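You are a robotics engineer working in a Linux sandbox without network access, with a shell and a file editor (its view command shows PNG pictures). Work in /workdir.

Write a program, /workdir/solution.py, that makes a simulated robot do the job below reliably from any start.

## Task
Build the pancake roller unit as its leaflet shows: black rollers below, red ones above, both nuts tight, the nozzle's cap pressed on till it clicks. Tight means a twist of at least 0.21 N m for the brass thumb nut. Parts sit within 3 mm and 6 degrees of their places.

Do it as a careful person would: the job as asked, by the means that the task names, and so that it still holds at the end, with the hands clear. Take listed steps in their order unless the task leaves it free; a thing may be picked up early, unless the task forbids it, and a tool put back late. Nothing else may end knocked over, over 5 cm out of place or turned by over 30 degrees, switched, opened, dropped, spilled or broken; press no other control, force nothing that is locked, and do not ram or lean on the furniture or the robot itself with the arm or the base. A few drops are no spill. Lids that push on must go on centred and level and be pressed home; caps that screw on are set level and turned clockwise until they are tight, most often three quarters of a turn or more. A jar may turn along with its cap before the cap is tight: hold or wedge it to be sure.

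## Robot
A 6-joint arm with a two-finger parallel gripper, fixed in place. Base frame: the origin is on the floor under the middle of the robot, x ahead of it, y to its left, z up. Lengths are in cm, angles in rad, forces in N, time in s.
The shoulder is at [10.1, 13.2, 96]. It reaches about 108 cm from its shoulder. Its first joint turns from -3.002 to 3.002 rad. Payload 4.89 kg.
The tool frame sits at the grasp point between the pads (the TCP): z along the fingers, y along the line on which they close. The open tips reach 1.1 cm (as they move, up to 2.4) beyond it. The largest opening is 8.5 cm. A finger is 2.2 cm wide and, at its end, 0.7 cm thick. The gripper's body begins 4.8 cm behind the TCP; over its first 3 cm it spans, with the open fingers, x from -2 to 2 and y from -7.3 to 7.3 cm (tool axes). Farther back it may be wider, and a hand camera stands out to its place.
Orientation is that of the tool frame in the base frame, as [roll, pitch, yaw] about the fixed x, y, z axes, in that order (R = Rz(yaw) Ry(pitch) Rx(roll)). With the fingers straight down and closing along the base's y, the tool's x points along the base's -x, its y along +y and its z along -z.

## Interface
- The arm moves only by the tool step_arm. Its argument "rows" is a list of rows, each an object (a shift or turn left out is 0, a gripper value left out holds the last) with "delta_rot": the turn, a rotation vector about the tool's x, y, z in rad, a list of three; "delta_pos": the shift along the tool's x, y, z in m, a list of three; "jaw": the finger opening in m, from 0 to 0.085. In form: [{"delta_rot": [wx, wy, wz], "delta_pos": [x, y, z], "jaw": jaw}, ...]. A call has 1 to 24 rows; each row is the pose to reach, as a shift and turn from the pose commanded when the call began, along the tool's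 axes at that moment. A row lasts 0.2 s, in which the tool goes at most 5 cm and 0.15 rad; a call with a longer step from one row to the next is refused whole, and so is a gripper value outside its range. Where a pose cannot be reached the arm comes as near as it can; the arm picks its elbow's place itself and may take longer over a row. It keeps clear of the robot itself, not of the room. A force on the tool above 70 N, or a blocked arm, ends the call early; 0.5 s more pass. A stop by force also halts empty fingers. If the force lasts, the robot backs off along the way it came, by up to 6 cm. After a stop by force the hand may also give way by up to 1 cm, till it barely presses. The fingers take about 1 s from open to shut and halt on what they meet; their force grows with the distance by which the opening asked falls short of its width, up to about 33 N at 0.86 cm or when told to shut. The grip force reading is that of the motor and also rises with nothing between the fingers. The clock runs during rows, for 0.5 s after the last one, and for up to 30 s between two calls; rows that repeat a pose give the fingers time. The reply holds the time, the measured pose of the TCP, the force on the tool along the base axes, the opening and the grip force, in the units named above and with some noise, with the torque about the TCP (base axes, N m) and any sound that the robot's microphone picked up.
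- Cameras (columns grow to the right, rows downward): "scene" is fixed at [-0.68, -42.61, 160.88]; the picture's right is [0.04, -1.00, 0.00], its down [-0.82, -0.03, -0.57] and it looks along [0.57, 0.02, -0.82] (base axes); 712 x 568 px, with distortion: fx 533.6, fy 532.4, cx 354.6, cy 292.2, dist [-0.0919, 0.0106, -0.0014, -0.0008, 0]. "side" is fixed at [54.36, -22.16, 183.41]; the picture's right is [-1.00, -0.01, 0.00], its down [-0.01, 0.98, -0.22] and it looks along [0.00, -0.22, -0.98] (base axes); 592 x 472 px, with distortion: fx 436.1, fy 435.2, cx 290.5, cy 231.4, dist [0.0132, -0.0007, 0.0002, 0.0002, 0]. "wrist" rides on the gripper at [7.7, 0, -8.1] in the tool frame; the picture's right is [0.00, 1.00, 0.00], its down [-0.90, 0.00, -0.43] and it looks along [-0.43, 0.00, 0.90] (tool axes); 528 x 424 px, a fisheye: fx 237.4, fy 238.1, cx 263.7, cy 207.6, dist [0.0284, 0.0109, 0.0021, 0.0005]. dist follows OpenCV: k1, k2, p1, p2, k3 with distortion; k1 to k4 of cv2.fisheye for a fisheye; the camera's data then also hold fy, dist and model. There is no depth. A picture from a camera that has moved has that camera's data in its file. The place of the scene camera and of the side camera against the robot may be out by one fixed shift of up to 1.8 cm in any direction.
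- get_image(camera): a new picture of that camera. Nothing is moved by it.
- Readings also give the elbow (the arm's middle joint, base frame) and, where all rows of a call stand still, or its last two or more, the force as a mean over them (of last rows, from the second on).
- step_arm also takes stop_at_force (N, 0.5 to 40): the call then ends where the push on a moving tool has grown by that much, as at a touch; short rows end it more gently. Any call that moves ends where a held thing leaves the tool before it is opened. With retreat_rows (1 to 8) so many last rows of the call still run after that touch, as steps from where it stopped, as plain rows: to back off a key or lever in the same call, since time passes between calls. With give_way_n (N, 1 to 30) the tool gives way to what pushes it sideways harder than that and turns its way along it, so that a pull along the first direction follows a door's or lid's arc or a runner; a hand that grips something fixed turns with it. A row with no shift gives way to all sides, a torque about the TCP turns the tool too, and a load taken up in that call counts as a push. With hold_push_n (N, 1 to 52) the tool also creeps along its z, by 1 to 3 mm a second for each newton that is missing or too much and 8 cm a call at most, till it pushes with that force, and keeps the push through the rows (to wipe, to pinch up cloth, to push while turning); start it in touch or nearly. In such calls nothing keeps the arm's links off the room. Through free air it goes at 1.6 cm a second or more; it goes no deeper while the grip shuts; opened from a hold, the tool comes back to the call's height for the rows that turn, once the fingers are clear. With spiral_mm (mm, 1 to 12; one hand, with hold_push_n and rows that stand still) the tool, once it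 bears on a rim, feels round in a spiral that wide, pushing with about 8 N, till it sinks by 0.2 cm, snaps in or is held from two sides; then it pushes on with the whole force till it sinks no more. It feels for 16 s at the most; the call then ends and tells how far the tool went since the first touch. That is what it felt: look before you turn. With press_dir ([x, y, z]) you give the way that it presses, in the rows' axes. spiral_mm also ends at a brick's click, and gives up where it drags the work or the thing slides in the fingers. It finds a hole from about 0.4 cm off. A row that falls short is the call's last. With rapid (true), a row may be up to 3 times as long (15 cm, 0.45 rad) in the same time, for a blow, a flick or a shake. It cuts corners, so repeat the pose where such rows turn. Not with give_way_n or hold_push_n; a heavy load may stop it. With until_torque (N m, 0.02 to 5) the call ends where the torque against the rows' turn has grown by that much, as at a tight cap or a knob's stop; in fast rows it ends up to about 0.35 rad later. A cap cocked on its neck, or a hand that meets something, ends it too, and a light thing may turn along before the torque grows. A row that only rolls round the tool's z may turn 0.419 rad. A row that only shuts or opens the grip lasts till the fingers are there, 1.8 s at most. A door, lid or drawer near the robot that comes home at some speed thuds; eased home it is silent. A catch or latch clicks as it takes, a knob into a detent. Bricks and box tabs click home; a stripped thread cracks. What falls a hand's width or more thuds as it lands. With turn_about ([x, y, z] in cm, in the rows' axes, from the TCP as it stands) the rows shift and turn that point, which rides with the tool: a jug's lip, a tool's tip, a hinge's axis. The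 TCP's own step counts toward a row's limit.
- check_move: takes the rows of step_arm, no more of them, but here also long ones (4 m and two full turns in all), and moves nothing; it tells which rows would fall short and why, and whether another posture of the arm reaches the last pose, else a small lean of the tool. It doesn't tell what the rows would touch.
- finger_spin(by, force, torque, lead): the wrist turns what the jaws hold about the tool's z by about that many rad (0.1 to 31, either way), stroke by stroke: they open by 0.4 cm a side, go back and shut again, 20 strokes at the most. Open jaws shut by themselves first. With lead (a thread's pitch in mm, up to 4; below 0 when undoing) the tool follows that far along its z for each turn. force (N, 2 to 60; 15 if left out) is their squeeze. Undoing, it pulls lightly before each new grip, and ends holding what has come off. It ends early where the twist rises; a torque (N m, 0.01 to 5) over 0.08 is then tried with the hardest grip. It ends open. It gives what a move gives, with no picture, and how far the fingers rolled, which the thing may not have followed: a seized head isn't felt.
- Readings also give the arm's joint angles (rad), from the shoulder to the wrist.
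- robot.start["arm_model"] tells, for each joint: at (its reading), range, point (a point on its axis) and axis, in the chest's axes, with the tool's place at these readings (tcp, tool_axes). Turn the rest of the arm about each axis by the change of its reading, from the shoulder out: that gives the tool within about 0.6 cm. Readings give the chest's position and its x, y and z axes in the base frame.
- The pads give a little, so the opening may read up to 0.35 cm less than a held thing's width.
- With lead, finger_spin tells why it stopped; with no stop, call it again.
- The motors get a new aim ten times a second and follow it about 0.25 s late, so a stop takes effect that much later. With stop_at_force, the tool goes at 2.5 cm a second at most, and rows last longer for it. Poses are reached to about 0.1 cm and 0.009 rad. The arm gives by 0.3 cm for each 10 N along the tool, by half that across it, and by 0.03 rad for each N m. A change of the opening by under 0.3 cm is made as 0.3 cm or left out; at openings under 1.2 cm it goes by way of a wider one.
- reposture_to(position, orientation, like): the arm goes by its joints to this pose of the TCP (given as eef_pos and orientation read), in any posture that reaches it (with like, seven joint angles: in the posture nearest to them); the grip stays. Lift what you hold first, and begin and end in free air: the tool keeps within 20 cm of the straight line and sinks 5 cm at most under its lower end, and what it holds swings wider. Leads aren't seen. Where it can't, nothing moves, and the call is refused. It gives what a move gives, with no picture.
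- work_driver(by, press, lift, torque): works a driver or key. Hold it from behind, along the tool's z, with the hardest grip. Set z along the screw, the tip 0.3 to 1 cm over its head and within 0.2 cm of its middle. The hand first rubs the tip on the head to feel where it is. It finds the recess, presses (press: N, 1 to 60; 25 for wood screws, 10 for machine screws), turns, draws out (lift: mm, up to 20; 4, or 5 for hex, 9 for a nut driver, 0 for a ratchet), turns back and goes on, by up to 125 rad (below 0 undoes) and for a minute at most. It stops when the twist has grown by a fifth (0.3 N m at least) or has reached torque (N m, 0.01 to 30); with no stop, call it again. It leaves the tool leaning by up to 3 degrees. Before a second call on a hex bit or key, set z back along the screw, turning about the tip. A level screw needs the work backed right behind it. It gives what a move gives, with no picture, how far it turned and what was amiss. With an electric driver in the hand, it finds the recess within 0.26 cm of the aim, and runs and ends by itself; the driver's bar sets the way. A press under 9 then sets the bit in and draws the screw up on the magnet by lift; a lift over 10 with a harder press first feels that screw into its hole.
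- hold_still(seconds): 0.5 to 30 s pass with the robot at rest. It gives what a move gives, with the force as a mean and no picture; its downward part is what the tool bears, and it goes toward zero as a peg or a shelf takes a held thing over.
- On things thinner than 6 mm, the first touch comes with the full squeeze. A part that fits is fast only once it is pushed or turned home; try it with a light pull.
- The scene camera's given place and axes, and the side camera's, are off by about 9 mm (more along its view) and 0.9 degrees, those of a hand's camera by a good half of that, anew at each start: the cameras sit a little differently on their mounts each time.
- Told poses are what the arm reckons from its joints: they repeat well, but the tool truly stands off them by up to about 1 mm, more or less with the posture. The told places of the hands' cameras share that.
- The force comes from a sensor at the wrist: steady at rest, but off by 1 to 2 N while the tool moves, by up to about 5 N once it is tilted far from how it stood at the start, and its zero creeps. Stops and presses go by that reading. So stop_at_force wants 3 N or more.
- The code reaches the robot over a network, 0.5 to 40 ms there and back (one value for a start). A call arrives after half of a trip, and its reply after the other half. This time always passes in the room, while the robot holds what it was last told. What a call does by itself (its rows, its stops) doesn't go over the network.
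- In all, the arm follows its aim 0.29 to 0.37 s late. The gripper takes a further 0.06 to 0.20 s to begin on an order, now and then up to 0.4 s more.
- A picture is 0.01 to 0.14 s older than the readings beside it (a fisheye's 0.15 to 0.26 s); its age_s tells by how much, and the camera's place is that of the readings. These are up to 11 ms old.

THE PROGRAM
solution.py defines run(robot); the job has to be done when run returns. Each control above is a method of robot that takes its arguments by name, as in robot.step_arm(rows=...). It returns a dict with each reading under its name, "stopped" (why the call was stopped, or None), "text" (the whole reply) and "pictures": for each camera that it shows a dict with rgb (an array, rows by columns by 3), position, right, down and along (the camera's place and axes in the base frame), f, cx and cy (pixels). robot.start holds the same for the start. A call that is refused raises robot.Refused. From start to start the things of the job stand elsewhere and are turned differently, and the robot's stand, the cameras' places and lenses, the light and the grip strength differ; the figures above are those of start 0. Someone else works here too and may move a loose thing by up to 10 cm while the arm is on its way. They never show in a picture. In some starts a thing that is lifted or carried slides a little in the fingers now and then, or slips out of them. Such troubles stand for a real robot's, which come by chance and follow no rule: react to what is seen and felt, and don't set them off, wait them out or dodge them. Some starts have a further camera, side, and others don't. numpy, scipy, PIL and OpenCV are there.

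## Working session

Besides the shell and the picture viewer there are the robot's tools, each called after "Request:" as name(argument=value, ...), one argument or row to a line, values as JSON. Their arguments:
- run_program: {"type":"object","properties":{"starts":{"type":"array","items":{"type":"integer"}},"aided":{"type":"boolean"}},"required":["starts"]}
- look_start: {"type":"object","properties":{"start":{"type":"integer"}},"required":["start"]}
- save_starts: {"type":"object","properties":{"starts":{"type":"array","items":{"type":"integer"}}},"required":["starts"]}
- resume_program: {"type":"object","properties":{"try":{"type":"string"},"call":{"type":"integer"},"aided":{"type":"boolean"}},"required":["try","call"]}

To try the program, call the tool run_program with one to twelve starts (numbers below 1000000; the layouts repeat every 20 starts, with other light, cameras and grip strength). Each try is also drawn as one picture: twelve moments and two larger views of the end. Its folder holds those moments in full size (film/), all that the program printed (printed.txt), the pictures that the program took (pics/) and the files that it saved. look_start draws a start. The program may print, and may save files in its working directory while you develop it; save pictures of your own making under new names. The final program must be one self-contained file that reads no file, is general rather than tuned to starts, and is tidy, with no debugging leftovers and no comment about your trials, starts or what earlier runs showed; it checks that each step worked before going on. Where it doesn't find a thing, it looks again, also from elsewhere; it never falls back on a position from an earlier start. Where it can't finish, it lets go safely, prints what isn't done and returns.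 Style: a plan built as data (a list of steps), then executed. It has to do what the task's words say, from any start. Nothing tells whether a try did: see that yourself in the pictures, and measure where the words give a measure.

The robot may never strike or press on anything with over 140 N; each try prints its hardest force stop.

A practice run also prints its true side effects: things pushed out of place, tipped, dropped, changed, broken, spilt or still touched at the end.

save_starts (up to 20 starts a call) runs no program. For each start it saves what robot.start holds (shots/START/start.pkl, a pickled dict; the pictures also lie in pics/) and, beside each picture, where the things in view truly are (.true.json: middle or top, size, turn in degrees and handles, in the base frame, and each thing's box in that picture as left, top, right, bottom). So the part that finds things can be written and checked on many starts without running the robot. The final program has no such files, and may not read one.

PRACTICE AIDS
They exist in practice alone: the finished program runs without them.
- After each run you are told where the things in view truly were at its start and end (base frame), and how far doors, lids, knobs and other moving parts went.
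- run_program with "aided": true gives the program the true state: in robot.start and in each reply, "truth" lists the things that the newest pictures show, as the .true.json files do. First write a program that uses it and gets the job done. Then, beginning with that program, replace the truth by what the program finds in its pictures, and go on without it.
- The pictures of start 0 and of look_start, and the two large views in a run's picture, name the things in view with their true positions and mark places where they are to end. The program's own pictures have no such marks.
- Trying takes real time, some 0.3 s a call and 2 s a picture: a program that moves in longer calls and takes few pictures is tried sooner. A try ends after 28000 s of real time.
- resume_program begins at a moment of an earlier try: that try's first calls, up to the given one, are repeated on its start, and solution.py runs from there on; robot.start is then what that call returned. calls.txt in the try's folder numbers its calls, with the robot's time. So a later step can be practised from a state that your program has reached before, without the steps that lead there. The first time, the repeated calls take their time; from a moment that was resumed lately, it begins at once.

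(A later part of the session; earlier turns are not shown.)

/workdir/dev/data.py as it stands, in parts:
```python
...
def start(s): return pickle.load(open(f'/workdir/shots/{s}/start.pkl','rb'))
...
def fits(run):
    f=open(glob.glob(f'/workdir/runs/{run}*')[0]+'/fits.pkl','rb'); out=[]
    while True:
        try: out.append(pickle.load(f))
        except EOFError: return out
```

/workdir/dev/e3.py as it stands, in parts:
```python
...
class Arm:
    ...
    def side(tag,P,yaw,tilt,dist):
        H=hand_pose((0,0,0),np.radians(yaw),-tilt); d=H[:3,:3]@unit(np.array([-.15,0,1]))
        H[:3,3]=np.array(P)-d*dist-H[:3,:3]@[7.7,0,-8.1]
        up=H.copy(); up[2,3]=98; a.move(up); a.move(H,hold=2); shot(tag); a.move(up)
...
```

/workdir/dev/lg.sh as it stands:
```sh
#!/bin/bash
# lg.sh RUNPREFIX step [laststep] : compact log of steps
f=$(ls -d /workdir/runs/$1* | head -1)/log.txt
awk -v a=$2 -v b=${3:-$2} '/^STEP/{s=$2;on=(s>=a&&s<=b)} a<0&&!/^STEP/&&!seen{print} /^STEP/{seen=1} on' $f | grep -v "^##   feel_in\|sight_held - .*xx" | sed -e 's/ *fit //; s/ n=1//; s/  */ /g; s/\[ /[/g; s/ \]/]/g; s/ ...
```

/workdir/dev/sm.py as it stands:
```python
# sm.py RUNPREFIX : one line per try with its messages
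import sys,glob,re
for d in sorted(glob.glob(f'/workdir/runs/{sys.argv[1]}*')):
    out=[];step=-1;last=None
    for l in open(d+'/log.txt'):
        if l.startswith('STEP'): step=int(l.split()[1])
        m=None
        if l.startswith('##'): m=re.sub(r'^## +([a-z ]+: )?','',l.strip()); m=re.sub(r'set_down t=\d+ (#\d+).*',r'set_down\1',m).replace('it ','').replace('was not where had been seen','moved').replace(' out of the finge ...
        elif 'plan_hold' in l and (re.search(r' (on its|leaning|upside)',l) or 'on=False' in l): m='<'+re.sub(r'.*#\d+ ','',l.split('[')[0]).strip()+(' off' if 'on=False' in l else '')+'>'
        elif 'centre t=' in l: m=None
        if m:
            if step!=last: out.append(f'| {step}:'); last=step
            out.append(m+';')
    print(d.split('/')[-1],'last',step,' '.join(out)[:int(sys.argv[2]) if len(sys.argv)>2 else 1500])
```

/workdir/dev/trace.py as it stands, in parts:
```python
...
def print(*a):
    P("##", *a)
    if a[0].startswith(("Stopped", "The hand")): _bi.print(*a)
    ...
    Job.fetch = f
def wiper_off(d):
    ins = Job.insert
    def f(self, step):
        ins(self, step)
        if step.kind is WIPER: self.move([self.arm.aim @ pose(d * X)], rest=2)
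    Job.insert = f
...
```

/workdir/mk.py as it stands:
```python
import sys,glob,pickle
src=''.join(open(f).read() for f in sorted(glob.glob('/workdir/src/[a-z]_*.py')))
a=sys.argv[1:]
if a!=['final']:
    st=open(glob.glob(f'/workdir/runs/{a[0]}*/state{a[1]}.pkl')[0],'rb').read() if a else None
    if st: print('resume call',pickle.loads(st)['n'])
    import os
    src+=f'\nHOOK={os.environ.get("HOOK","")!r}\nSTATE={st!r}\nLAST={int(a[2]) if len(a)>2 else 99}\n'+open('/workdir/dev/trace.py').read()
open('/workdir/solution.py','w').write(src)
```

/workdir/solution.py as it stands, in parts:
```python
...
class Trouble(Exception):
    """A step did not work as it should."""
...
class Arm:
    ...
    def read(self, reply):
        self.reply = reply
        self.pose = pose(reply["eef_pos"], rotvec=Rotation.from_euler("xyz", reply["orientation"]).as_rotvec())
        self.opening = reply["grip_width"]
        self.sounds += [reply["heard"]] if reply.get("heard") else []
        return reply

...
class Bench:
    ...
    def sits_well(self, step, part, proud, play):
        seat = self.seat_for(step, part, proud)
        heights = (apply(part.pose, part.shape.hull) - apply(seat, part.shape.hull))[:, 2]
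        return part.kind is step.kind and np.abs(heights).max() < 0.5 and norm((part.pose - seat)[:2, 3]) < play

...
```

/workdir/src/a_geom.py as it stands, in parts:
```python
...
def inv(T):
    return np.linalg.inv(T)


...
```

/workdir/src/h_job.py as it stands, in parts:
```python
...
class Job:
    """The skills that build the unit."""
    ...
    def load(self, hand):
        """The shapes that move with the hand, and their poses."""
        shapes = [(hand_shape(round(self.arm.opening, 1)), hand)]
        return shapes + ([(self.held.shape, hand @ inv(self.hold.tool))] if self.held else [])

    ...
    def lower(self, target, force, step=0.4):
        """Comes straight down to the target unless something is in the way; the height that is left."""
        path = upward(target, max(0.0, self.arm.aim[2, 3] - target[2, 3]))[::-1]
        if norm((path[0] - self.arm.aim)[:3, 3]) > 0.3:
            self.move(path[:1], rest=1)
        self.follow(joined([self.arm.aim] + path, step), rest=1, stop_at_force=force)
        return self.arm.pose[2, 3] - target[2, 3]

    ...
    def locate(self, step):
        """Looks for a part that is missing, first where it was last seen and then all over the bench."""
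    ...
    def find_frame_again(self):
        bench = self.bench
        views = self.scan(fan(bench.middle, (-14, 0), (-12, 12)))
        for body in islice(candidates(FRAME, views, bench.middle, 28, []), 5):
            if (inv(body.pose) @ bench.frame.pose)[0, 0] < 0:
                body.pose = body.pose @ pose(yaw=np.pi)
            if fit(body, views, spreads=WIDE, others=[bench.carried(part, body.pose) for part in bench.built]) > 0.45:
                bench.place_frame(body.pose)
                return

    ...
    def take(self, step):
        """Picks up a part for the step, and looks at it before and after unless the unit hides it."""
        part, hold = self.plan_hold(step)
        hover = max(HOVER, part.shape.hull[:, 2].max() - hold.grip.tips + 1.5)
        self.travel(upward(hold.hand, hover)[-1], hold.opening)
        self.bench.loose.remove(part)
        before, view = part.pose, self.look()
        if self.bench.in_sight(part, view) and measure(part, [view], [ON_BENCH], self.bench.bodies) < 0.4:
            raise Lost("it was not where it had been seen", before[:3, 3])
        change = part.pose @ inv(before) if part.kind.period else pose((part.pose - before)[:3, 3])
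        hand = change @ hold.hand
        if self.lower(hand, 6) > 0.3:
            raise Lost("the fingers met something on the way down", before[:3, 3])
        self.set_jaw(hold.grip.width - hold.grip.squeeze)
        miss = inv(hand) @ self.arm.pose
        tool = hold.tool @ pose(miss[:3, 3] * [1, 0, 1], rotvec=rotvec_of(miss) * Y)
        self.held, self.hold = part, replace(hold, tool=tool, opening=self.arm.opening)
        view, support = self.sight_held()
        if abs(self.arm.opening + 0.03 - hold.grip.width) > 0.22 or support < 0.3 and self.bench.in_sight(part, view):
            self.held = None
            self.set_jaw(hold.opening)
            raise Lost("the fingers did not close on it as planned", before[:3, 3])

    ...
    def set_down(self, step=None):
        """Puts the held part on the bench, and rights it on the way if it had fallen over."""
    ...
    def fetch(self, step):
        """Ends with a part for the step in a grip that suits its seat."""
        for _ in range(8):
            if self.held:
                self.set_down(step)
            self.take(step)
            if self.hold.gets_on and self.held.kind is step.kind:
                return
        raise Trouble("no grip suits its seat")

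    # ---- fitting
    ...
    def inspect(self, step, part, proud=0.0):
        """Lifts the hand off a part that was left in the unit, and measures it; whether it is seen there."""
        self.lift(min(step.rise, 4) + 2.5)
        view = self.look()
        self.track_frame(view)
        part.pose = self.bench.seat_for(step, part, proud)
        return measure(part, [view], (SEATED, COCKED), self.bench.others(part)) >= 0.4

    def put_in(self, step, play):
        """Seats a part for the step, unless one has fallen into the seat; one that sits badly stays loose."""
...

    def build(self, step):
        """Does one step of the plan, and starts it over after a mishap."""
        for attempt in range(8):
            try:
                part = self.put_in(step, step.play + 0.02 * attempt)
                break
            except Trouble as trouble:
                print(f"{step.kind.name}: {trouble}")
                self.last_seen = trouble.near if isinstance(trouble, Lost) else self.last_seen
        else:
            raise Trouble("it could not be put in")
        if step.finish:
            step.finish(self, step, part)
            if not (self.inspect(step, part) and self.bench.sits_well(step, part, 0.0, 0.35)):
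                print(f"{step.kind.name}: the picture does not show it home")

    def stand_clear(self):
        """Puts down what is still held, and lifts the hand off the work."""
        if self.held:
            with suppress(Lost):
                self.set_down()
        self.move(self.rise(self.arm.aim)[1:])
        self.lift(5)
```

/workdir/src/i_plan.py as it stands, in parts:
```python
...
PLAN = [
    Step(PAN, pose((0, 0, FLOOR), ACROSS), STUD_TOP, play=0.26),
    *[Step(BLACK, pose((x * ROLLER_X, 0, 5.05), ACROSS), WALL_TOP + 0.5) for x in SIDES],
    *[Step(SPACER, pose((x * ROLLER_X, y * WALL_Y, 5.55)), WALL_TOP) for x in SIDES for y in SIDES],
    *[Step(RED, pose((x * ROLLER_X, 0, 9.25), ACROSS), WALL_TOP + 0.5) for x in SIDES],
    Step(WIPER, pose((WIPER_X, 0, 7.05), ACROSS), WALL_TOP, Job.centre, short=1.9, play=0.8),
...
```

```bash
cd /workdir && sh dev/lg.sh 030_start54 15 16| cut -c1-200 | head -60; sh dev/lg.sh 029_start50 14 | grep -v search_near | cut -c1-200 | head -60
```

```text
STEP 15 nozzle #284 t=911 cpu=1
 plan_hold t=911 #284 nozzle [64.06 -62.47] pitch=0.00 off=0.0 open=3.9 on=True
take nozzle #286 sup=0.58 d=[0.02 -0.01 0] r=[0 0 0]
 lower t=923 #287 left=0.02 F=[0.5, 0.3, 0.4] 
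 set_jaw t=925 #288 open=2.92 g=22.3
held nozzle #289 sup=0.00 d=[0 0 0] r=[0 0 0]
 lower t=933 #291 left=-0.01 F=[0.0, -0.7, -0.5] 
held nozzle #292 sup=0.78 d=[0.03 -0.03 0] r=[0 0 0]
frame #292 sup=0.82 d=[0.08 -0.04 0] r=[0 0 0.2]
 lower t=937 #294 left=0.02 F=[-0.6, -1.4, 0.8] 
 set_jaw t=939 #295 open=3.75 g=0.1
frame #297 sup=0.75 d=[0 0.02 0] r=[0 0 0.2]
inspect nozzle #297 sup=0.66 d=[0.09 -0.05 0] r=[0 0 0]
STEP 16 cap #297 t=941 cpu=8
 plan_hold t=941 #297 cap [43.71 -34.25] pitch=0.00 off=0.0 open=3.7 on=True
take cap #299 sup=0.96 d=[0.02 -0.02 0] r=[0 0 0]
 lower t=952 #300 left=0.01 F=[0.4, -0.4, 0.1] 
 set_jaw t=954 #301 open=2.4 g=17.9
held cap #302 sup=0.96 d=[0.01 0 0] r=[0 0 0]
 lower t=962 #304 left=-0.04 F=[1.1, -0.5, 0.1] 
held cap #305 sup=0.84 d=[0 -0.02 0] r=[0 0 0]
frame #305 sup=0.67 d=[-0.03 0.02 0] r=[0 0 -0.1]
 lower t=965 #307 left=0.19 F=[0.6, -0.1, 0.4] stop=True
 set_jaw t=968 #308 open=3.12 g=0.1
frame #310 sup=0.77 d=[-0.03 0.07 0] r=[0 0 -0.2]
inspect cap #310 sup=0.77 d=[0.17 0.03 0] r=[0 0 0]
 lower t=978 #314 left=0.46 F=[0.7, 0.0, 1.0] stop=True
 ! 320 step_arm None snap [57.35, -51.0, 91.43] 0.0 
 set_jaw t=989 #322 open=3.4 g=0.0
frame #324 sup=0.77 d=[0 -0.12 0] r=[0 0 -0.3]
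inspect cap #324 sup=0.80 d=[-0.01 0.13 0] r=[0 0 0]
STEP 14 thumb nut #283 t=797 cpu=128
 plan_hold t=797 #283 thumb nut [69.58 -39.37] pitch=0.00 off=0.0 open=4.2 on=True
take thumb nut #286 sup=0.89 d=[0.01 0.01 0] r=[0 0 0]
 lower t=812 #287 left=-0.02 F=[0.1, 0.1, 0.6] 
 set_jaw t=814 #288 open=2.71 g=24.1
held thumb nut #289 sup=0.91 d=[0.04 -0.01 0] r=[0 0 0]
 ! 290 step_arm  5: the held thing left the toolNone [69.6, -39.39, 87.11] 1.88 
## thumb nut: it slipped out of the fingers
 find thumb nut [(1, 2.94, [71.1, -40.6, 74.0])]
 plan_hold t=829 #299 thumb nut on its side [71.12 -40.58] pitch=0.30 off=-0.0 open=3.0 on=False
take thumb nut on its side #302 sup=0.73 d=[0 -0.04 0] r=[0 0 -0.7]
 lower t=866 #303 left=0.03 F=[-0.2, 0.7, 0.8] 
 set_jaw t=869 #304 open=1.6 g=21.9
held thumb nut on its side #305 sup=0.59 d=[0.02 0 0] r=[0 0 0]
held thumb nut on its side #308 sup=0.69 d=[0.02 0.02 0.01] r=[0 0 0]
 lower t=883 #309 left=0.04 F=[-1.0, 0.3, 0.7] 
 lower t=886 #310 left=0.57 F=[-0.1, 0.3, 1.2] stop=True
 set_jaw t=888 #311 open=2.35 g=0.1
 set_jaw t=890 #312 open=2.95 g=0.0
## set_down t=890 #312 [45.72 -59.11 73.98]
 plan_hold t=890 #312 thumb nut on its side [45.74 -59.16] pitch=0.96 off=-1.9 open=4.2 on=True
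take thumb nut on its side #316 sup=0.73 d=[-0.03 -0.03 0] r=[0 0 0.2]
 lower t=904 #317 left=-0.05 F=[2.0, 0.0, 3.4] 
 set_jaw t=906 #318 open=2.68 g=24.9
held thumb nut on its side #319 sup=0.62 d=[-0.01 0 -0.01] r=[0 0 0]
 ! 320 step_arm  11: the held thing left the tool
## thumb nut: it slipped out of the fingers
 find thumb nut [(0, 3.42, [41.7, -63.1, 74.0])]
 plan_hold t=928 #329 thumb nut [41.73 -63.15] pitch=-0.00 off=0.0 open=4.2 on=True
take thumb nut #331 sup=0.94 d=[-0.01 0.05 0] r=[0 0 0]
 lower t=957 #332 left=-0.04 F=[0.0, 0.8, 0.3] 
 set_jaw t=959 #333 open=2.76 g=20.9
held thumb nut #334 sup=0.82 d=[-0.04 -0.01 0] r=[0 0 0]
 lower t=967 #336 left=0.01 F=[-0.3, 0.7, 0.5] 
held thumb nut #337 sup=0.85 d=[0.05 -0.01 0] r=[0 0 0]
frame #337 sup=0.74 d=[0.02 -0.01 0] r=[0 0 -0.1]
 lower t=970 #339 left=0.76 F=[0.1, 0.1, 1.5] stop=True
 set_jaw t=972 #340 open=3.67 g=0.0
frame #342 sup=0.71 d=[-0.01 -0.03 0] r=[0 0 0]
inspect thumb nut #342 sup=0.94 d=[0.04 -0.02 0] r=[0 0 0]
frame #346 sup=0.66 d=[-0.06 0.01 0] r=[0 0 0.1]
 lower t=980 #348 left=-0.01 F=[-0.7, 0.5, 1.5] 
 ! 349 finger_spin None None [63.99, -60.01, 89.01] 4.2 
 lower t=1049 #350 left=0.03 F=[-0.2, 0.4, 1.1] 
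 ! 351 finger_spin None None [63.97, -60.0, 88.94] 4.2 
 lower t=1114 #352 left=0.01 F=[0.4, 0.4, 0.4] 
 ! 353 finger_spin the twist at the wrist rose to the torque asked for None [63.97, -60.0, 88.99] 4.28 
frame #355 sup=0.88 d=[0.05 0 0] r=[0 0 0.1]
inspect thumb nut #355 sup=0.93 d=[0.02 0 0] r=[0 0 0]
```

```bash
cd /workdir; ls runs/029_start50 | head -40 | tr '\n' ' '; echo; for r in runs/01[789]* runs/02*; do grep -H -B1 "slipped out" $r/log.txt 2>/dev/null | grep -E "left the tool|slipped" | sed -E 's/runs\/([0-9]+_start[0-9]+)\/log.txt[-:]/\1 /' | cut -c1-150; done | sed -E 's/stopped[^:]*row//' | head -70
```

```text
calls.txt errs.pkl film film.png fits.pkl log.txt pics printed.txt solution.py state0.pkl state1.pkl state10.pkl state11.pkl state12.pkl state13.pkl state14.pkl state15.pkl state16.pkl state2.pkl state3.pkl state4.pkl state5.pkl state6.pkl state7.pkl state8.pkl state9.pkl 
017_start15    ! 320 step_arm  4: the held thing left the tool; the commanded pose is now the measured one None [47.98, -71.61, 86.05] 0
017_start15 ## keeper bar: it slipped out of the fingers
017_start19    ! 49 step_arm  5: the held thing left the tool; the commanded pose is now the measured one None [80.64, -13.32, 86.24] 0.
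017_start19 ## crumb pan: it slipped out of the fingers
017_start19    ! 109 step_arm  4: the held thing left the tool; the commanded pose is now the measured one None [59.98, -33.29, 85.72] 0
017_start19 ## spacer: it slipped out of the fingers
017_start9    ! 178 step_arm  5: the held thing left the tool; the commanded pose is now the measured one None [43.66, -53.19, 88.6] 0.3
017_start9 ## wiper: it slipped out of the fingers
018_start20    ! 81 step_arm  8: the held thing left the tool; the commanded pose is now the measured one thud [91.67, -22.91, 94.88] 2.
018_start20 ## black roller: it slipped out of the fingers
018_start20    ! 219 step_arm  6: the held thing left the tool; the commanded pose is now the measured one None [76.13, -55.96, 88.88] 0
018_start20 ## keeper bar: it slipped out of the fingers
018_start20    ! 268 step_arm  8: the held thing left the tool; the commanded pose is now the measured one thud [61.25, -78.49, 93.51] 0
018_start20 ## keeper bar: it slipped out of the fingers
020_start21    ! 91 step_arm  5: the held thing left the tool; the commanded pose is now the measured one None [52.83, -40.66, 87.82] 0.
020_start21 ## crumb pan: it slipped out of the fingers
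020_start32    ! 66 step_arm  6: the held thing left the tool; the commanded pose is now the measured one None [74.68, -16.76, 88.97] 0.
020_start32 ## crumb pan: it slipped out of the fingers
020_start33    ! 101 step_arm  5: the held thing left the tool; the commanded pose is now the measured one None [75.06, -24.49, 88.2] 2.
020_start33 ## black roller: it slipped out of the fingers
026_start44    ! 56 step_arm  10: the held thing left the tool; the commanded pose is now the measured one None [67.98, -39.03, 83.21] 0
026_start44 ## crumb pan: it slipped out of the fingers
026_start44    ! 86 step_arm  5: the held thing left the tool; the commanded pose is now the measured one None [96.35, -18.6, 90.01] 2.6
026_start44 ## black roller: it slipped out of the fingers
026_start46    ! 188 step_arm  6: the held thing left the tool; the commanded pose is now the measured one None [34.55, -60.86, 89.64] 0
026_start46 ## wiper: it slipped out of the fingers
026_start49    ! 204 step_arm  7: the held thing left the tool; the commanded pose is now the measured one thud [52.87, -63.93, 93.15] 0
026_start49 ## keeper bar: it slipped out of the fingers
027_start48    ! 155 step_arm  13: the held thing left the tool; the commanded pose is now the measured one None [78.76, -15.04, 82.12] 
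027_start48 ## spacer: it slipped out of the fingers
028_start48    ! 226 step_arm  7: the held thing left the tool; the commanded pose is now the measured one None [78.74, -14.74, 93.44] 0
028_start48 ## wiper: it slipped out of the fingers
028_start48    ! 240 step_arm  5: the held thing left the tool; the commanded pose is now the measured one None [78.75, -14.88, 88.69] 0
028_start48 ## wiper: it slipped out of the fingers
029_start50    ! 50 step_arm  6: the held thing left the tool; the commanded pose is now the measured one None [76.9, -23.64, 88.85] 0.0
029_start50 ## crumb pan: it slipped out of the fingers
029_start50    ! 290 step_arm  5: the held thing left the tool; the commanded pose is now the measured one None [69.6, -39.39, 87.11] 1.
029_start50 ## thumb nut: it slipped out of the fingers
029_start50    ! 320 step_arm  11: the held thing left the tool; the commanded pose is now the measured one thud [44.38, -60.48, 93.88] 
029_start50 ## thumb nut: it slipped out of the fingers
029_start51    ! 152 step_arm  18: the held thing left the tool; the commanded pose is now the measured one thud [64.75, -24.24, 95.67] 
029_start51 ## spacer: it slipped out of the fingers
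029_start55    ! 321 step_arm  4: the held thing left the tool; the commanded pose is now the measured one None [40.42, -40.38, 86.61] 1
029_start55 ## thumb nut: it slipped out of the fingers
029_start58    ! 48 step_arm  9: the held thing left the tool; the commanded pose is now the measured one None [67.9, -3.15, 94.47] 0.0 
029_start58 ## crumb pan: it slipped out of the fingers
029_start58    ! 203 step_arm  6: the held thing left the tool; the commanded pose is now the measured one None [30.79, -38.99, 90.15] 0
029_start58 ## wiper: it slipped out of the fingers
```

```bash
cd /workdir && cat > dev/insp.py <<'E'
import sys,glob,pickle,numpy as np,collections
D=collections.defaultdict(list)
for d in sorted(sum((glob.glob(f'runs/{p}*') for p in sys.argv[1:]),[])):
    f=open(d+'/fits.pkl','rb')
    while True:
        try:e=pickle.load(f)
        except EOFError:break
        x=np.linalg.inv(e['T0'])@e['T']
        D[e['by'],e['kind']].append((e['sup'],np.hypot(*x[:2,3]),abs(x[2,3])))
for k,v in sorted(D.items(),key=str):
    v=np.array(v)
    if k[0] in('inspect','track_frame') or len(v)>15 and k[0]!='search_near': print(f'{k[0]:12}{k[1] or "":14} n={len(v):4} sup',np.sort(v[:,0])[:4].round(2),'med',np.median(v[:,0]).round(2),' off',np.sort(v[:,1])[-3:].round(2),' z',np.sort(v[:,2])[-2:].round(2))
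E
python3 dev/insp.py 026 029; grep -c "picture does not" runs/02[69]*/log.txt | grep -v ":0"
```

```text
inspect     black roller   n=  40 sup [0.51 0.53 0.54 0.54] med 0.65  off [0.12 0.12 0.14]  z [0.31 0.32]
inspect     bridge         n=  19 sup [0.84 0.89 0.92 0.93] med 0.98  off [0.1  0.1  0.12]  z [0.16 0.18]
inspect     cap            n=  36 sup [0.66 0.7  0.73 0.73] med 0.81  off [0.18 0.2  0.2 ]  z [0.   0.06]
inspect     crumb pan      n=  19 sup [0.55 0.55 0.58 0.61] med 0.68  off [0.12 0.13 0.16]  z [0.05 0.08]
inspect     keeper bar     n=  38 sup [0.65 0.69 0.72 0.72] med 0.83  off [0.11 0.13 0.15]  z [0. 0.]
inspect     nozzle         n=  18 sup [0.57 0.58 0.61 0.63] med 0.68  off [0.1  0.13 0.14]  z [0. 0.]
inspect     red roller     n=  38 sup [0.64 0.65 0.67 0.68] med 0.76  off [0.1  0.11 0.12]  z [0.   0.06]
inspect     spacer         n=  79 sup [0.52 0.59 0.61 0.64] med 0.8  off [0.13 0.14 0.14]  z [0.22 0.24]
inspect     thumb nut      n=  76 sup [0.6  0.82 0.84 0.84] med 0.92  off [0.14 0.14 0.29]  z [0.22 0.32]
inspect     wiper          n=  38 sup [0.75 0.78 0.79 0.8 ] med 0.89  off [0.1  0.11 0.13]  z [0.18 0.28]
sight_held  black roller   n=  81 sup [0.49 0.55 0.56 0.56] med 0.7  off [0.04 0.05 0.06]  z [0.09 0.1 ]
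sight_held  bridge         n=  39 sup [0.28 0.72 0.74 0.74] med 0.89  off [0.08 0.08 0.13]  z [0.13 0.18]
sight_held  cap            n=  36 sup [0.64 0.66 0.74 0.75] med 0.91  off [0.07 0.07 0.09]  z [0.1  0.13]
sight_held  crumb pan      n=  42 sup [0.68 0.68 0.68 0.69] med 0.76  off [0.06 0.07 0.07]  z [0.01 0.04]
sight_held  keeper bar     n=  77 sup [0.59 0.62 0.63 0.65] med 0.81  off [0.07 0.08 0.09]  z [0.22 0.35]
sight_held  nozzle         n=  44 sup [0. 0. 0. 0.] med 0.75  off [0.07 0.09 0.17]  z [0.11 0.17]
sight_held  red roller     n=  76 sup [0.61 0.62 0.63 0.64] med 0.75  off [0.08 0.08 0.09]  z [0.04 0.05]
sight_held  spacer         n= 164 sup [0.1  0.11 0.45 0.49] med 0.81  off [0.1  0.1  0.13]  z [0.24 0.26]
sight_held  thumb nut      n=  78 sup [0.67 0.75 0.75 0.76] med 0.88  off [0.09 0.14 0.14]  z [0.15 0.17]
sight_held  wiper          n=  41 sup [0.62 0.71 0.71 0.76] med 0.86  off [0.07 0.08 0.15]  z [0.09 0.22]
take        black roller   n=  41 sup [0.64 0.65 0.65 0.66] med 0.76  off [0.1  0.11 0.16]  z [0. 0.]
take        bridge         n=  21 sup [0.77 0.8  0.89 0.9 ] med 0.98  off [0.07 0.08 0.08]  z [0. 0.]
take        cap            n=  18 sup [0.85 0.9  0.9  0.9 ] med 0.92  off [0.06 0.07 0.08]  z [0. 0.]
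take        crumb pan      n=  22 sup [0.63 0.68 0.69 0.71] med 0.77  off [0.14 0.16 0.18]  z [0. 0.]
take        keeper bar     n=  40 sup [0.38 0.7  0.72 0.73] med 0.88  off [0.09 0.09 0.52]  z [0. 0.]
take        nozzle         n=  26 sup [0.49 0.56 0.57 0.59] med 0.67  off [0.09 0.11 0.12]  z [0. 0.]
take        red roller     n=  38 sup [0.7  0.72 0.75 0.75] med 0.8  off [0.07 0.09 0.1 ]  z [0. 0.]
take        spacer         n=  87 sup [0. 0. 0. 0.] med 0.85  off [0.09 0.1  0.39]  z [0. 0.]
take        thumb nut      n=  40 sup [0.73 0.85 0.86 0.86] med 0.93  off [0.06 0.08 0.09]  z [0. 0.]
take        wiper          n=  21 sup [0.82 0.83 0.83 0.86] med 0.9  off [0.09 0.1  0.14]  z [0. 0.]
track_frame                n= 766 sup [0.44 0.5  0.52 0.53] med 0.74  off [0.18 0.2  0.22]  z [0.02 0.02]
```

```bash
cd /workdir && python3 - <<'E'
def sub(f,a,b):
    s=open(f).read(); assert s.count(a)==1,(f,a,s.count(a)); open(f,'w').write(s.replace(a,b))
h='src/h_job.py'
s=open(h).read()
i=s.index('    def build(self, step):'); j=s.index('    def stand_clear')
s=s[:i]+'''    def finish(self, step, part):
        """Centres, tightens or presses a seated part, and checks that it is home."""
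        step.finish(self, step, part)
        if not (self.inspect(step, part) and self.bench.sits_well(step, part, 0.0, 0.35)):
            raise Trouble("it is not seen to be home")

    # ---- building

    def persist(self, step, attempts, action):
        """The result of an action, which is told the number of the attempt and started over after a mishap."""
        for attempt in range(attempts):
            try:
                return action(attempt)
            except Trouble as trouble:
                print(f"{step.kind.name}: {trouble}")
                self.last_seen = trouble.near if isinstance(trouble, Lost) else self.last_seen
        raise Trouble(f"the {step.kind.name} could not be fitted")

    def build(self, step):
        """Does one step of the plan."""
        part = self.persist(step, 10, lambda attempt: self.put_in(step, step.play + 0.02 * attempt))
        if step.finish:
            self.persist(step, 3, lambda attempt: self.finish(step, part))

'''+s[j:]
open(h,'w').write(s)
sub(h,'"""Picks up a part for the step, and looks at it before and after unless the unit hides it."""','"""Picks up a part for the step, and checks it by sight before and after unless the unit hides it."""')
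E
python3 mk.py final; awk 'length>120{print FILENAME": "FNR": "length}' solution.py; python3 - <<'E'
import ast,re,collections
src=open('/workdir/solution.py').read(); t=ast.parse(src)
names=collections.Counter(re.findall(r'[A-Za-z_]\w*',src))
for n in ast.walk(t):
    if isinstance(n,(ast.FunctionDef,ast.ClassDef)) and names[n.name]<2: print('unused def',n.name)
    if isinstance(n,ast.Name) and isinstance(n.ctx,ast.Store) and names[n.id]<2: print('unused',n.id)
    if isinstance(n,ast.alias) and names[n.asname or n.name]<2: print('unused import',n.name)
    if isinstance(n,ast.FunctionDef):
        used={x.id for x in ast.walk(n) if isinstance(x,ast.Name) and isinstance(x.ctx,ast.Load)}
        for a in n.args.args:
            if a.arg not in used and a.arg!='self': print('unused arg',n.name,a.arg)
        for x in ast.walk(n):
            if isinstance(x,ast.Name) and isinstance(x.ctx,ast.Store) and x.id not in used and x.id!='_': print('unused local',n.name,x.id)
for m in re.finditer(r'\n\n\n\n|\S\n(?:\n)?(?:def |class |@\w+.*\nclass|# -----)',src):
    s=m.group(0)
    if not src[:m.start()+1].rsplit('\n',1)[-1].startswith(('@','# --')): print('spacing at line',src[:m.start()].count('\n')+1,repr(s))
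E
grep -n "\.rim\|\.colours\|by_mount\|\.rim" solution.py
```

```text
unused def run
unused arg centre step
unused arg snap_on cap
spacing at line 414 ')\n\n# -----'
spacing at line 550 '\n\n\n\n'
spacing at line 852 '\n\n\n\n'
520:        self.rim = side != 0
521:        side[~self.rim] = 1
525:        self.colours = sum(view.sample(lines + k * along[:, None]) for k in (-1, 0, 1)) / 3
526:        level = np.sqrt(self.colours + 20) * 20
545:    def by_mount(self):
585:        gain = np.vstack([np.hstack([edges.by_body(pivot), edges.by_mount()]) for edges in found])
```

```bash
cd /workdir && python3 - <<'E'
import glob
def sub(f,a,b):
    s=open(f).read(); assert s.count(a)==1,(f,a,s.count(a)); open(f,'w').write(s.replace(a,b))
h='src/h_job.py'; d='src/d_view.py'
sub(h,'''        bench = self.bench
        self.locate(step)
        part = next(''','''        bench = self.bench
        if self.held:
            self.set_down(step)
        self.locate(step)
        part = next(''')
sub(h,'''            if self.held:
                self.set_down(step)
            self.take(step)
            if self.hold.gets_on and self.held.kind is step.kind:
                return
''','''            self.take(step)
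            if self.hold.gets_on and self.held.kind is step.kind:
                return
            self.set_down(step)
''')
sub(d,'''        self.rim = side != 0
        side[~self.rim] = 1
''','''        side[side == 0] = 1
''')
sub(d,'self.colours = sum','colours = sum'); sub(d,'np.sqrt(self.colours + 20)','np.sqrt(colours + 20)')
for i,f in enumerate(sorted(glob.glob('src/[a-z]_*.py'))):
    s=open(f).read().strip('\n')+'\n'
    open(f,'w').write(('\n\n' if i else '')+s)
open('dev/trace.py','a').write('')
s=open('dev/trace.py').read()
s=s.replace('def wiper_off(d):','''def balk_test(steps):
    ins, done = Job.insert, set()
    def f(self, step):
        i = PLAN.index(step)
        if i in steps and i not in done:
            done.add(i); lower = Job.lower; calls = []
            def low(self, *a, **k):
                calls.append(1)
                if len(calls) == 2: raise Trouble("BALK")
                return lower(self, *a, **k)
            Job.lower = low
            try: return ins(self, step)
            finally: Job.lower = lower
        return ins(self, step)
    Job.insert = f
def wiper_off(d):''')
open('dev/trace.py','w').write(s)
E
grep -n "rim\b\|\.colours" dev/*.py | head; HOOK="balk_test((0,1,3,8,9,10,12,14,15,16))" python3 mk.py
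```

```text
dev/cal5.py:22:def pan(x,y,yaw,hx,hy,rim,fx,fy,z0,w,l,top):
dev/cal5.py:24:    for a,b,z in ((hx,hy,rim),(fx,fy,z0)):
dev/cal5.py:38:r3=do(dict(x=77.5,y=-13.5,yaw=D(-112),hx=8.5,hy=5.5,rim=1.4,fx=7.9,fy=4.9,z0=.1,w=.25,l=3,top=1.8),pan,[V[i] for i in range(40,46)]+[W[12]],show=(1,6),k=2)
```

Request:
run_program(
  starts=[34,39],
)

```text
start 34: the program ran to its end; ended at 1496 s after 497 calls; force stops 0; side effects: none; picture: runs/031_start34/film.png
truly, at the start (base frame, cm): roller frame middle [57.2, -51.0, 80.6], turned -128.0 degrees; crumb pan middle [65.5, -18.9, 74.9], turned -130.0 degrees; black roller middle [83.2, -23.6, 76.5], turned -132.0 degrees; black roller middle [74.9, -32.9, 76.5], turned -132.0 degrees; red roller middle [70.8, -37.5, 76.5], turned -132.0 degrees; red roller middle [79.0, -28.2, 76.5], turned -132.0 degrees; blue spacer middle [59.9, -67.7, 75.6], turned -67.0 degrees; blue spacer middle [51.6, -76.0, 75.6], turned -128.0 degrees; blue spacer middle [41.5, -58.5, 75.6], turned 80.0 degrees; blue spacer middle [22.4, -66.6, 75.6], turned 48.0 degrees; yellow wiper middle [24.8, -59.6, 75.3], turned -157.0 degrees; keeper bar middle [40.8, -71.7, 74.5], turned 45.0 degrees; keeper bar middle [44.4, -75.4, 74.5], turned -138.0 degrees; white bridge middle [34.2, -67.6, 74.5], turned 137.0 degrees; batter nozzle middle [64.0, -62.5, 76.4], turned 49.0 degrees; brass thumb nut middle [75.8, -51.8, 74.8], turned 93.0 degrees
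truly, at the end (base frame, cm): roller frame middle [57.2, -51.0, 80.6], turned -128.0 degrees; crumb pan middle [57.2, -51.0, 75.9], turned -127.0 degrees; black roller middle [54.3, -54.7, 79.0], turned -128.0 degrees; black roller middle [60.1, -47.2, 79.0], turned -127.0 degrees; red roller middle [60.2, -47.2, 83.2], turned -128.0 degrees; red roller middle [54.3, -54.8, 83.2], turned -128.0 degrees; blue spacer middle [49.4, -51.0, 81.1], turned -128.0 degrees; blue spacer middle [59.2, -58.5, 81.1], turned -127.0 degrees; blue spacer middle [55.3, -43.4, 81.1], turned 52.0 degrees; blue spacer middle [65.0, -51.0, 81.1], turned 52.0 degrees; yellow wiper middle [52.7, -56.9, 82.3], turned -128.0 degrees; keeper bar middle [52.3, -47.2, 84.3], turned 53.0 degrees; keeper bar middle [62.1, -54.8, 84.3], turned -128.0 degrees; white bridge middle [57.2, -51.1, 85.3], turned -128.0 degrees; batter nozzle middle [57.2, -51.1, 86.0], turned 41.0 degrees; brass thumb nut middle [62.1, -54.8, 86.6], turned 86.0 degrees

start 39: the program ran to its end; ended at 1440 s after 508 calls; force stops 0; side effects: none; picture: runs/031_start39/film.png
truly, at the start (base frame, cm): roller frame middle [73.0, -45.7, 80.6], turned 52.0 degrees; crumb pan middle [81.6, -14.3, 74.9], turned -133.0 degrees; black roller middle [102.5, -22.1, 76.5], turned -142.0 degrees; black roller middle [92.8, -29.8, 76.5], turned -142.0 degrees; red roller middle [87.9, -33.6, 76.5], turned -142.0 degrees; red roller middle [97.6, -25.9, 76.5], turned -142.0 degrees; blue spacer middle [50.5, -51.4, 75.6], turned 50.0 degrees; blue spacer middle [44.3, -51.0, 75.6], turned 86.0 degrees; blue spacer middle [49.4, -47.1, 75.6], turned -134.0 degrees; blue spacer middle [60.0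, -33.3, 75.6], turned 47.0 degrees; yellow wiper middle [42.4, -68.8, 75.3], turned -152.0 degrees; keeper bar middle [56.0, -70.1, 74.5], turned -128.0 degrees; keeper bar middle [69.7, -83.8, 74.5], turned -77.0 degrees; white bridge middle [53.3, -61.1, 74.5], turned -59.0 degrees; batter nozzle middle [34.6, -55.0, 76.4], turned 0.0 degrees; brass thumb nut middle [67.7, -30.3, 74.8], turned -1.0 degrees
truly, at the end (base frame, cm): roller frame middle [73.0, -45.7, 80.6], turned 52.0 degrees; crumb pan middle [73.0, -45.8, 75.9], turned -127.0 degrees; black roller middle [75.9, -41.9, 79.0], turned -128.0 degrees; black roller middle [70.2, -49.6, 79.0], turned -127.0 degrees; red roller middle [70.1, -49.6, 83.2], turned -128.0 degrees; red roller middle [76.0, -41.9, 83.2], turned -128.0 degrees; blue spacer middle [80.9, -45.7, 81.1], turned 53.0 degrees; blue spacer middle [75.1, -53.3, 81.1], turned 53.0 degrees; blue spacer middle [65.3, -45.7, 81.1], turned -127.0 degrees; blue spacer middle [71.1, -38.1, 81.1], turned 52.0 degrees; yellow wiper middle [77.6, -39.9, 82.3], turned -128.0 degrees; keeper bar middle [78.0, -49.5, 84.3], turned -128.0 degrees; keeper bar middle [68.3, -41.9, 84.3], turned -128.0 degrees; white bridge middle [73.0, -45.8, 85.3], turned 53.0 degrees; batter nozzle middle [73.0, -45.7, 86.0], turned 38.0 degrees; brass thumb nut middle [78.0, -49.5, 86.6], turned -49.0 degrees
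```

```bash
cd /workdir; python3 dev/sm.py 031 900
```

```text
031_start34 last 16 | 0: BALK; set_down#58; | 1: BALK; set_down#91; | 3: BALK; set_down#139; | 8: BALK; set_down#229; | 9: BALK; set_down#262; | 10: BALK; set_down#295; | 12: BALK; set_down#338; | 14: BALK; set_down#396; | 15: BALK; set_down#438; | 16: BALK; set_down#467;
031_start39 last 16 | 0: BALK; set_down#58; | 1: BALK; set_down#92; | 3: BALK; set_down#142; | 8: BALK; set_down#234; | 9: BALK; set_down#267; | 10: BALK; set_down#301; | 12: BALK; set_down#347; | 14: BALK; set_down#403; | 15: BALK; set_down#446; | 16: BALK; set_down#476;
```

```bash
cd /workdir && python3 mk.py && grep -n "^HOOK\|^STATE" solution.py && cp -r src /tmp/src_031
```

```text
1610:HOOK=''
1611:STATE=None
```

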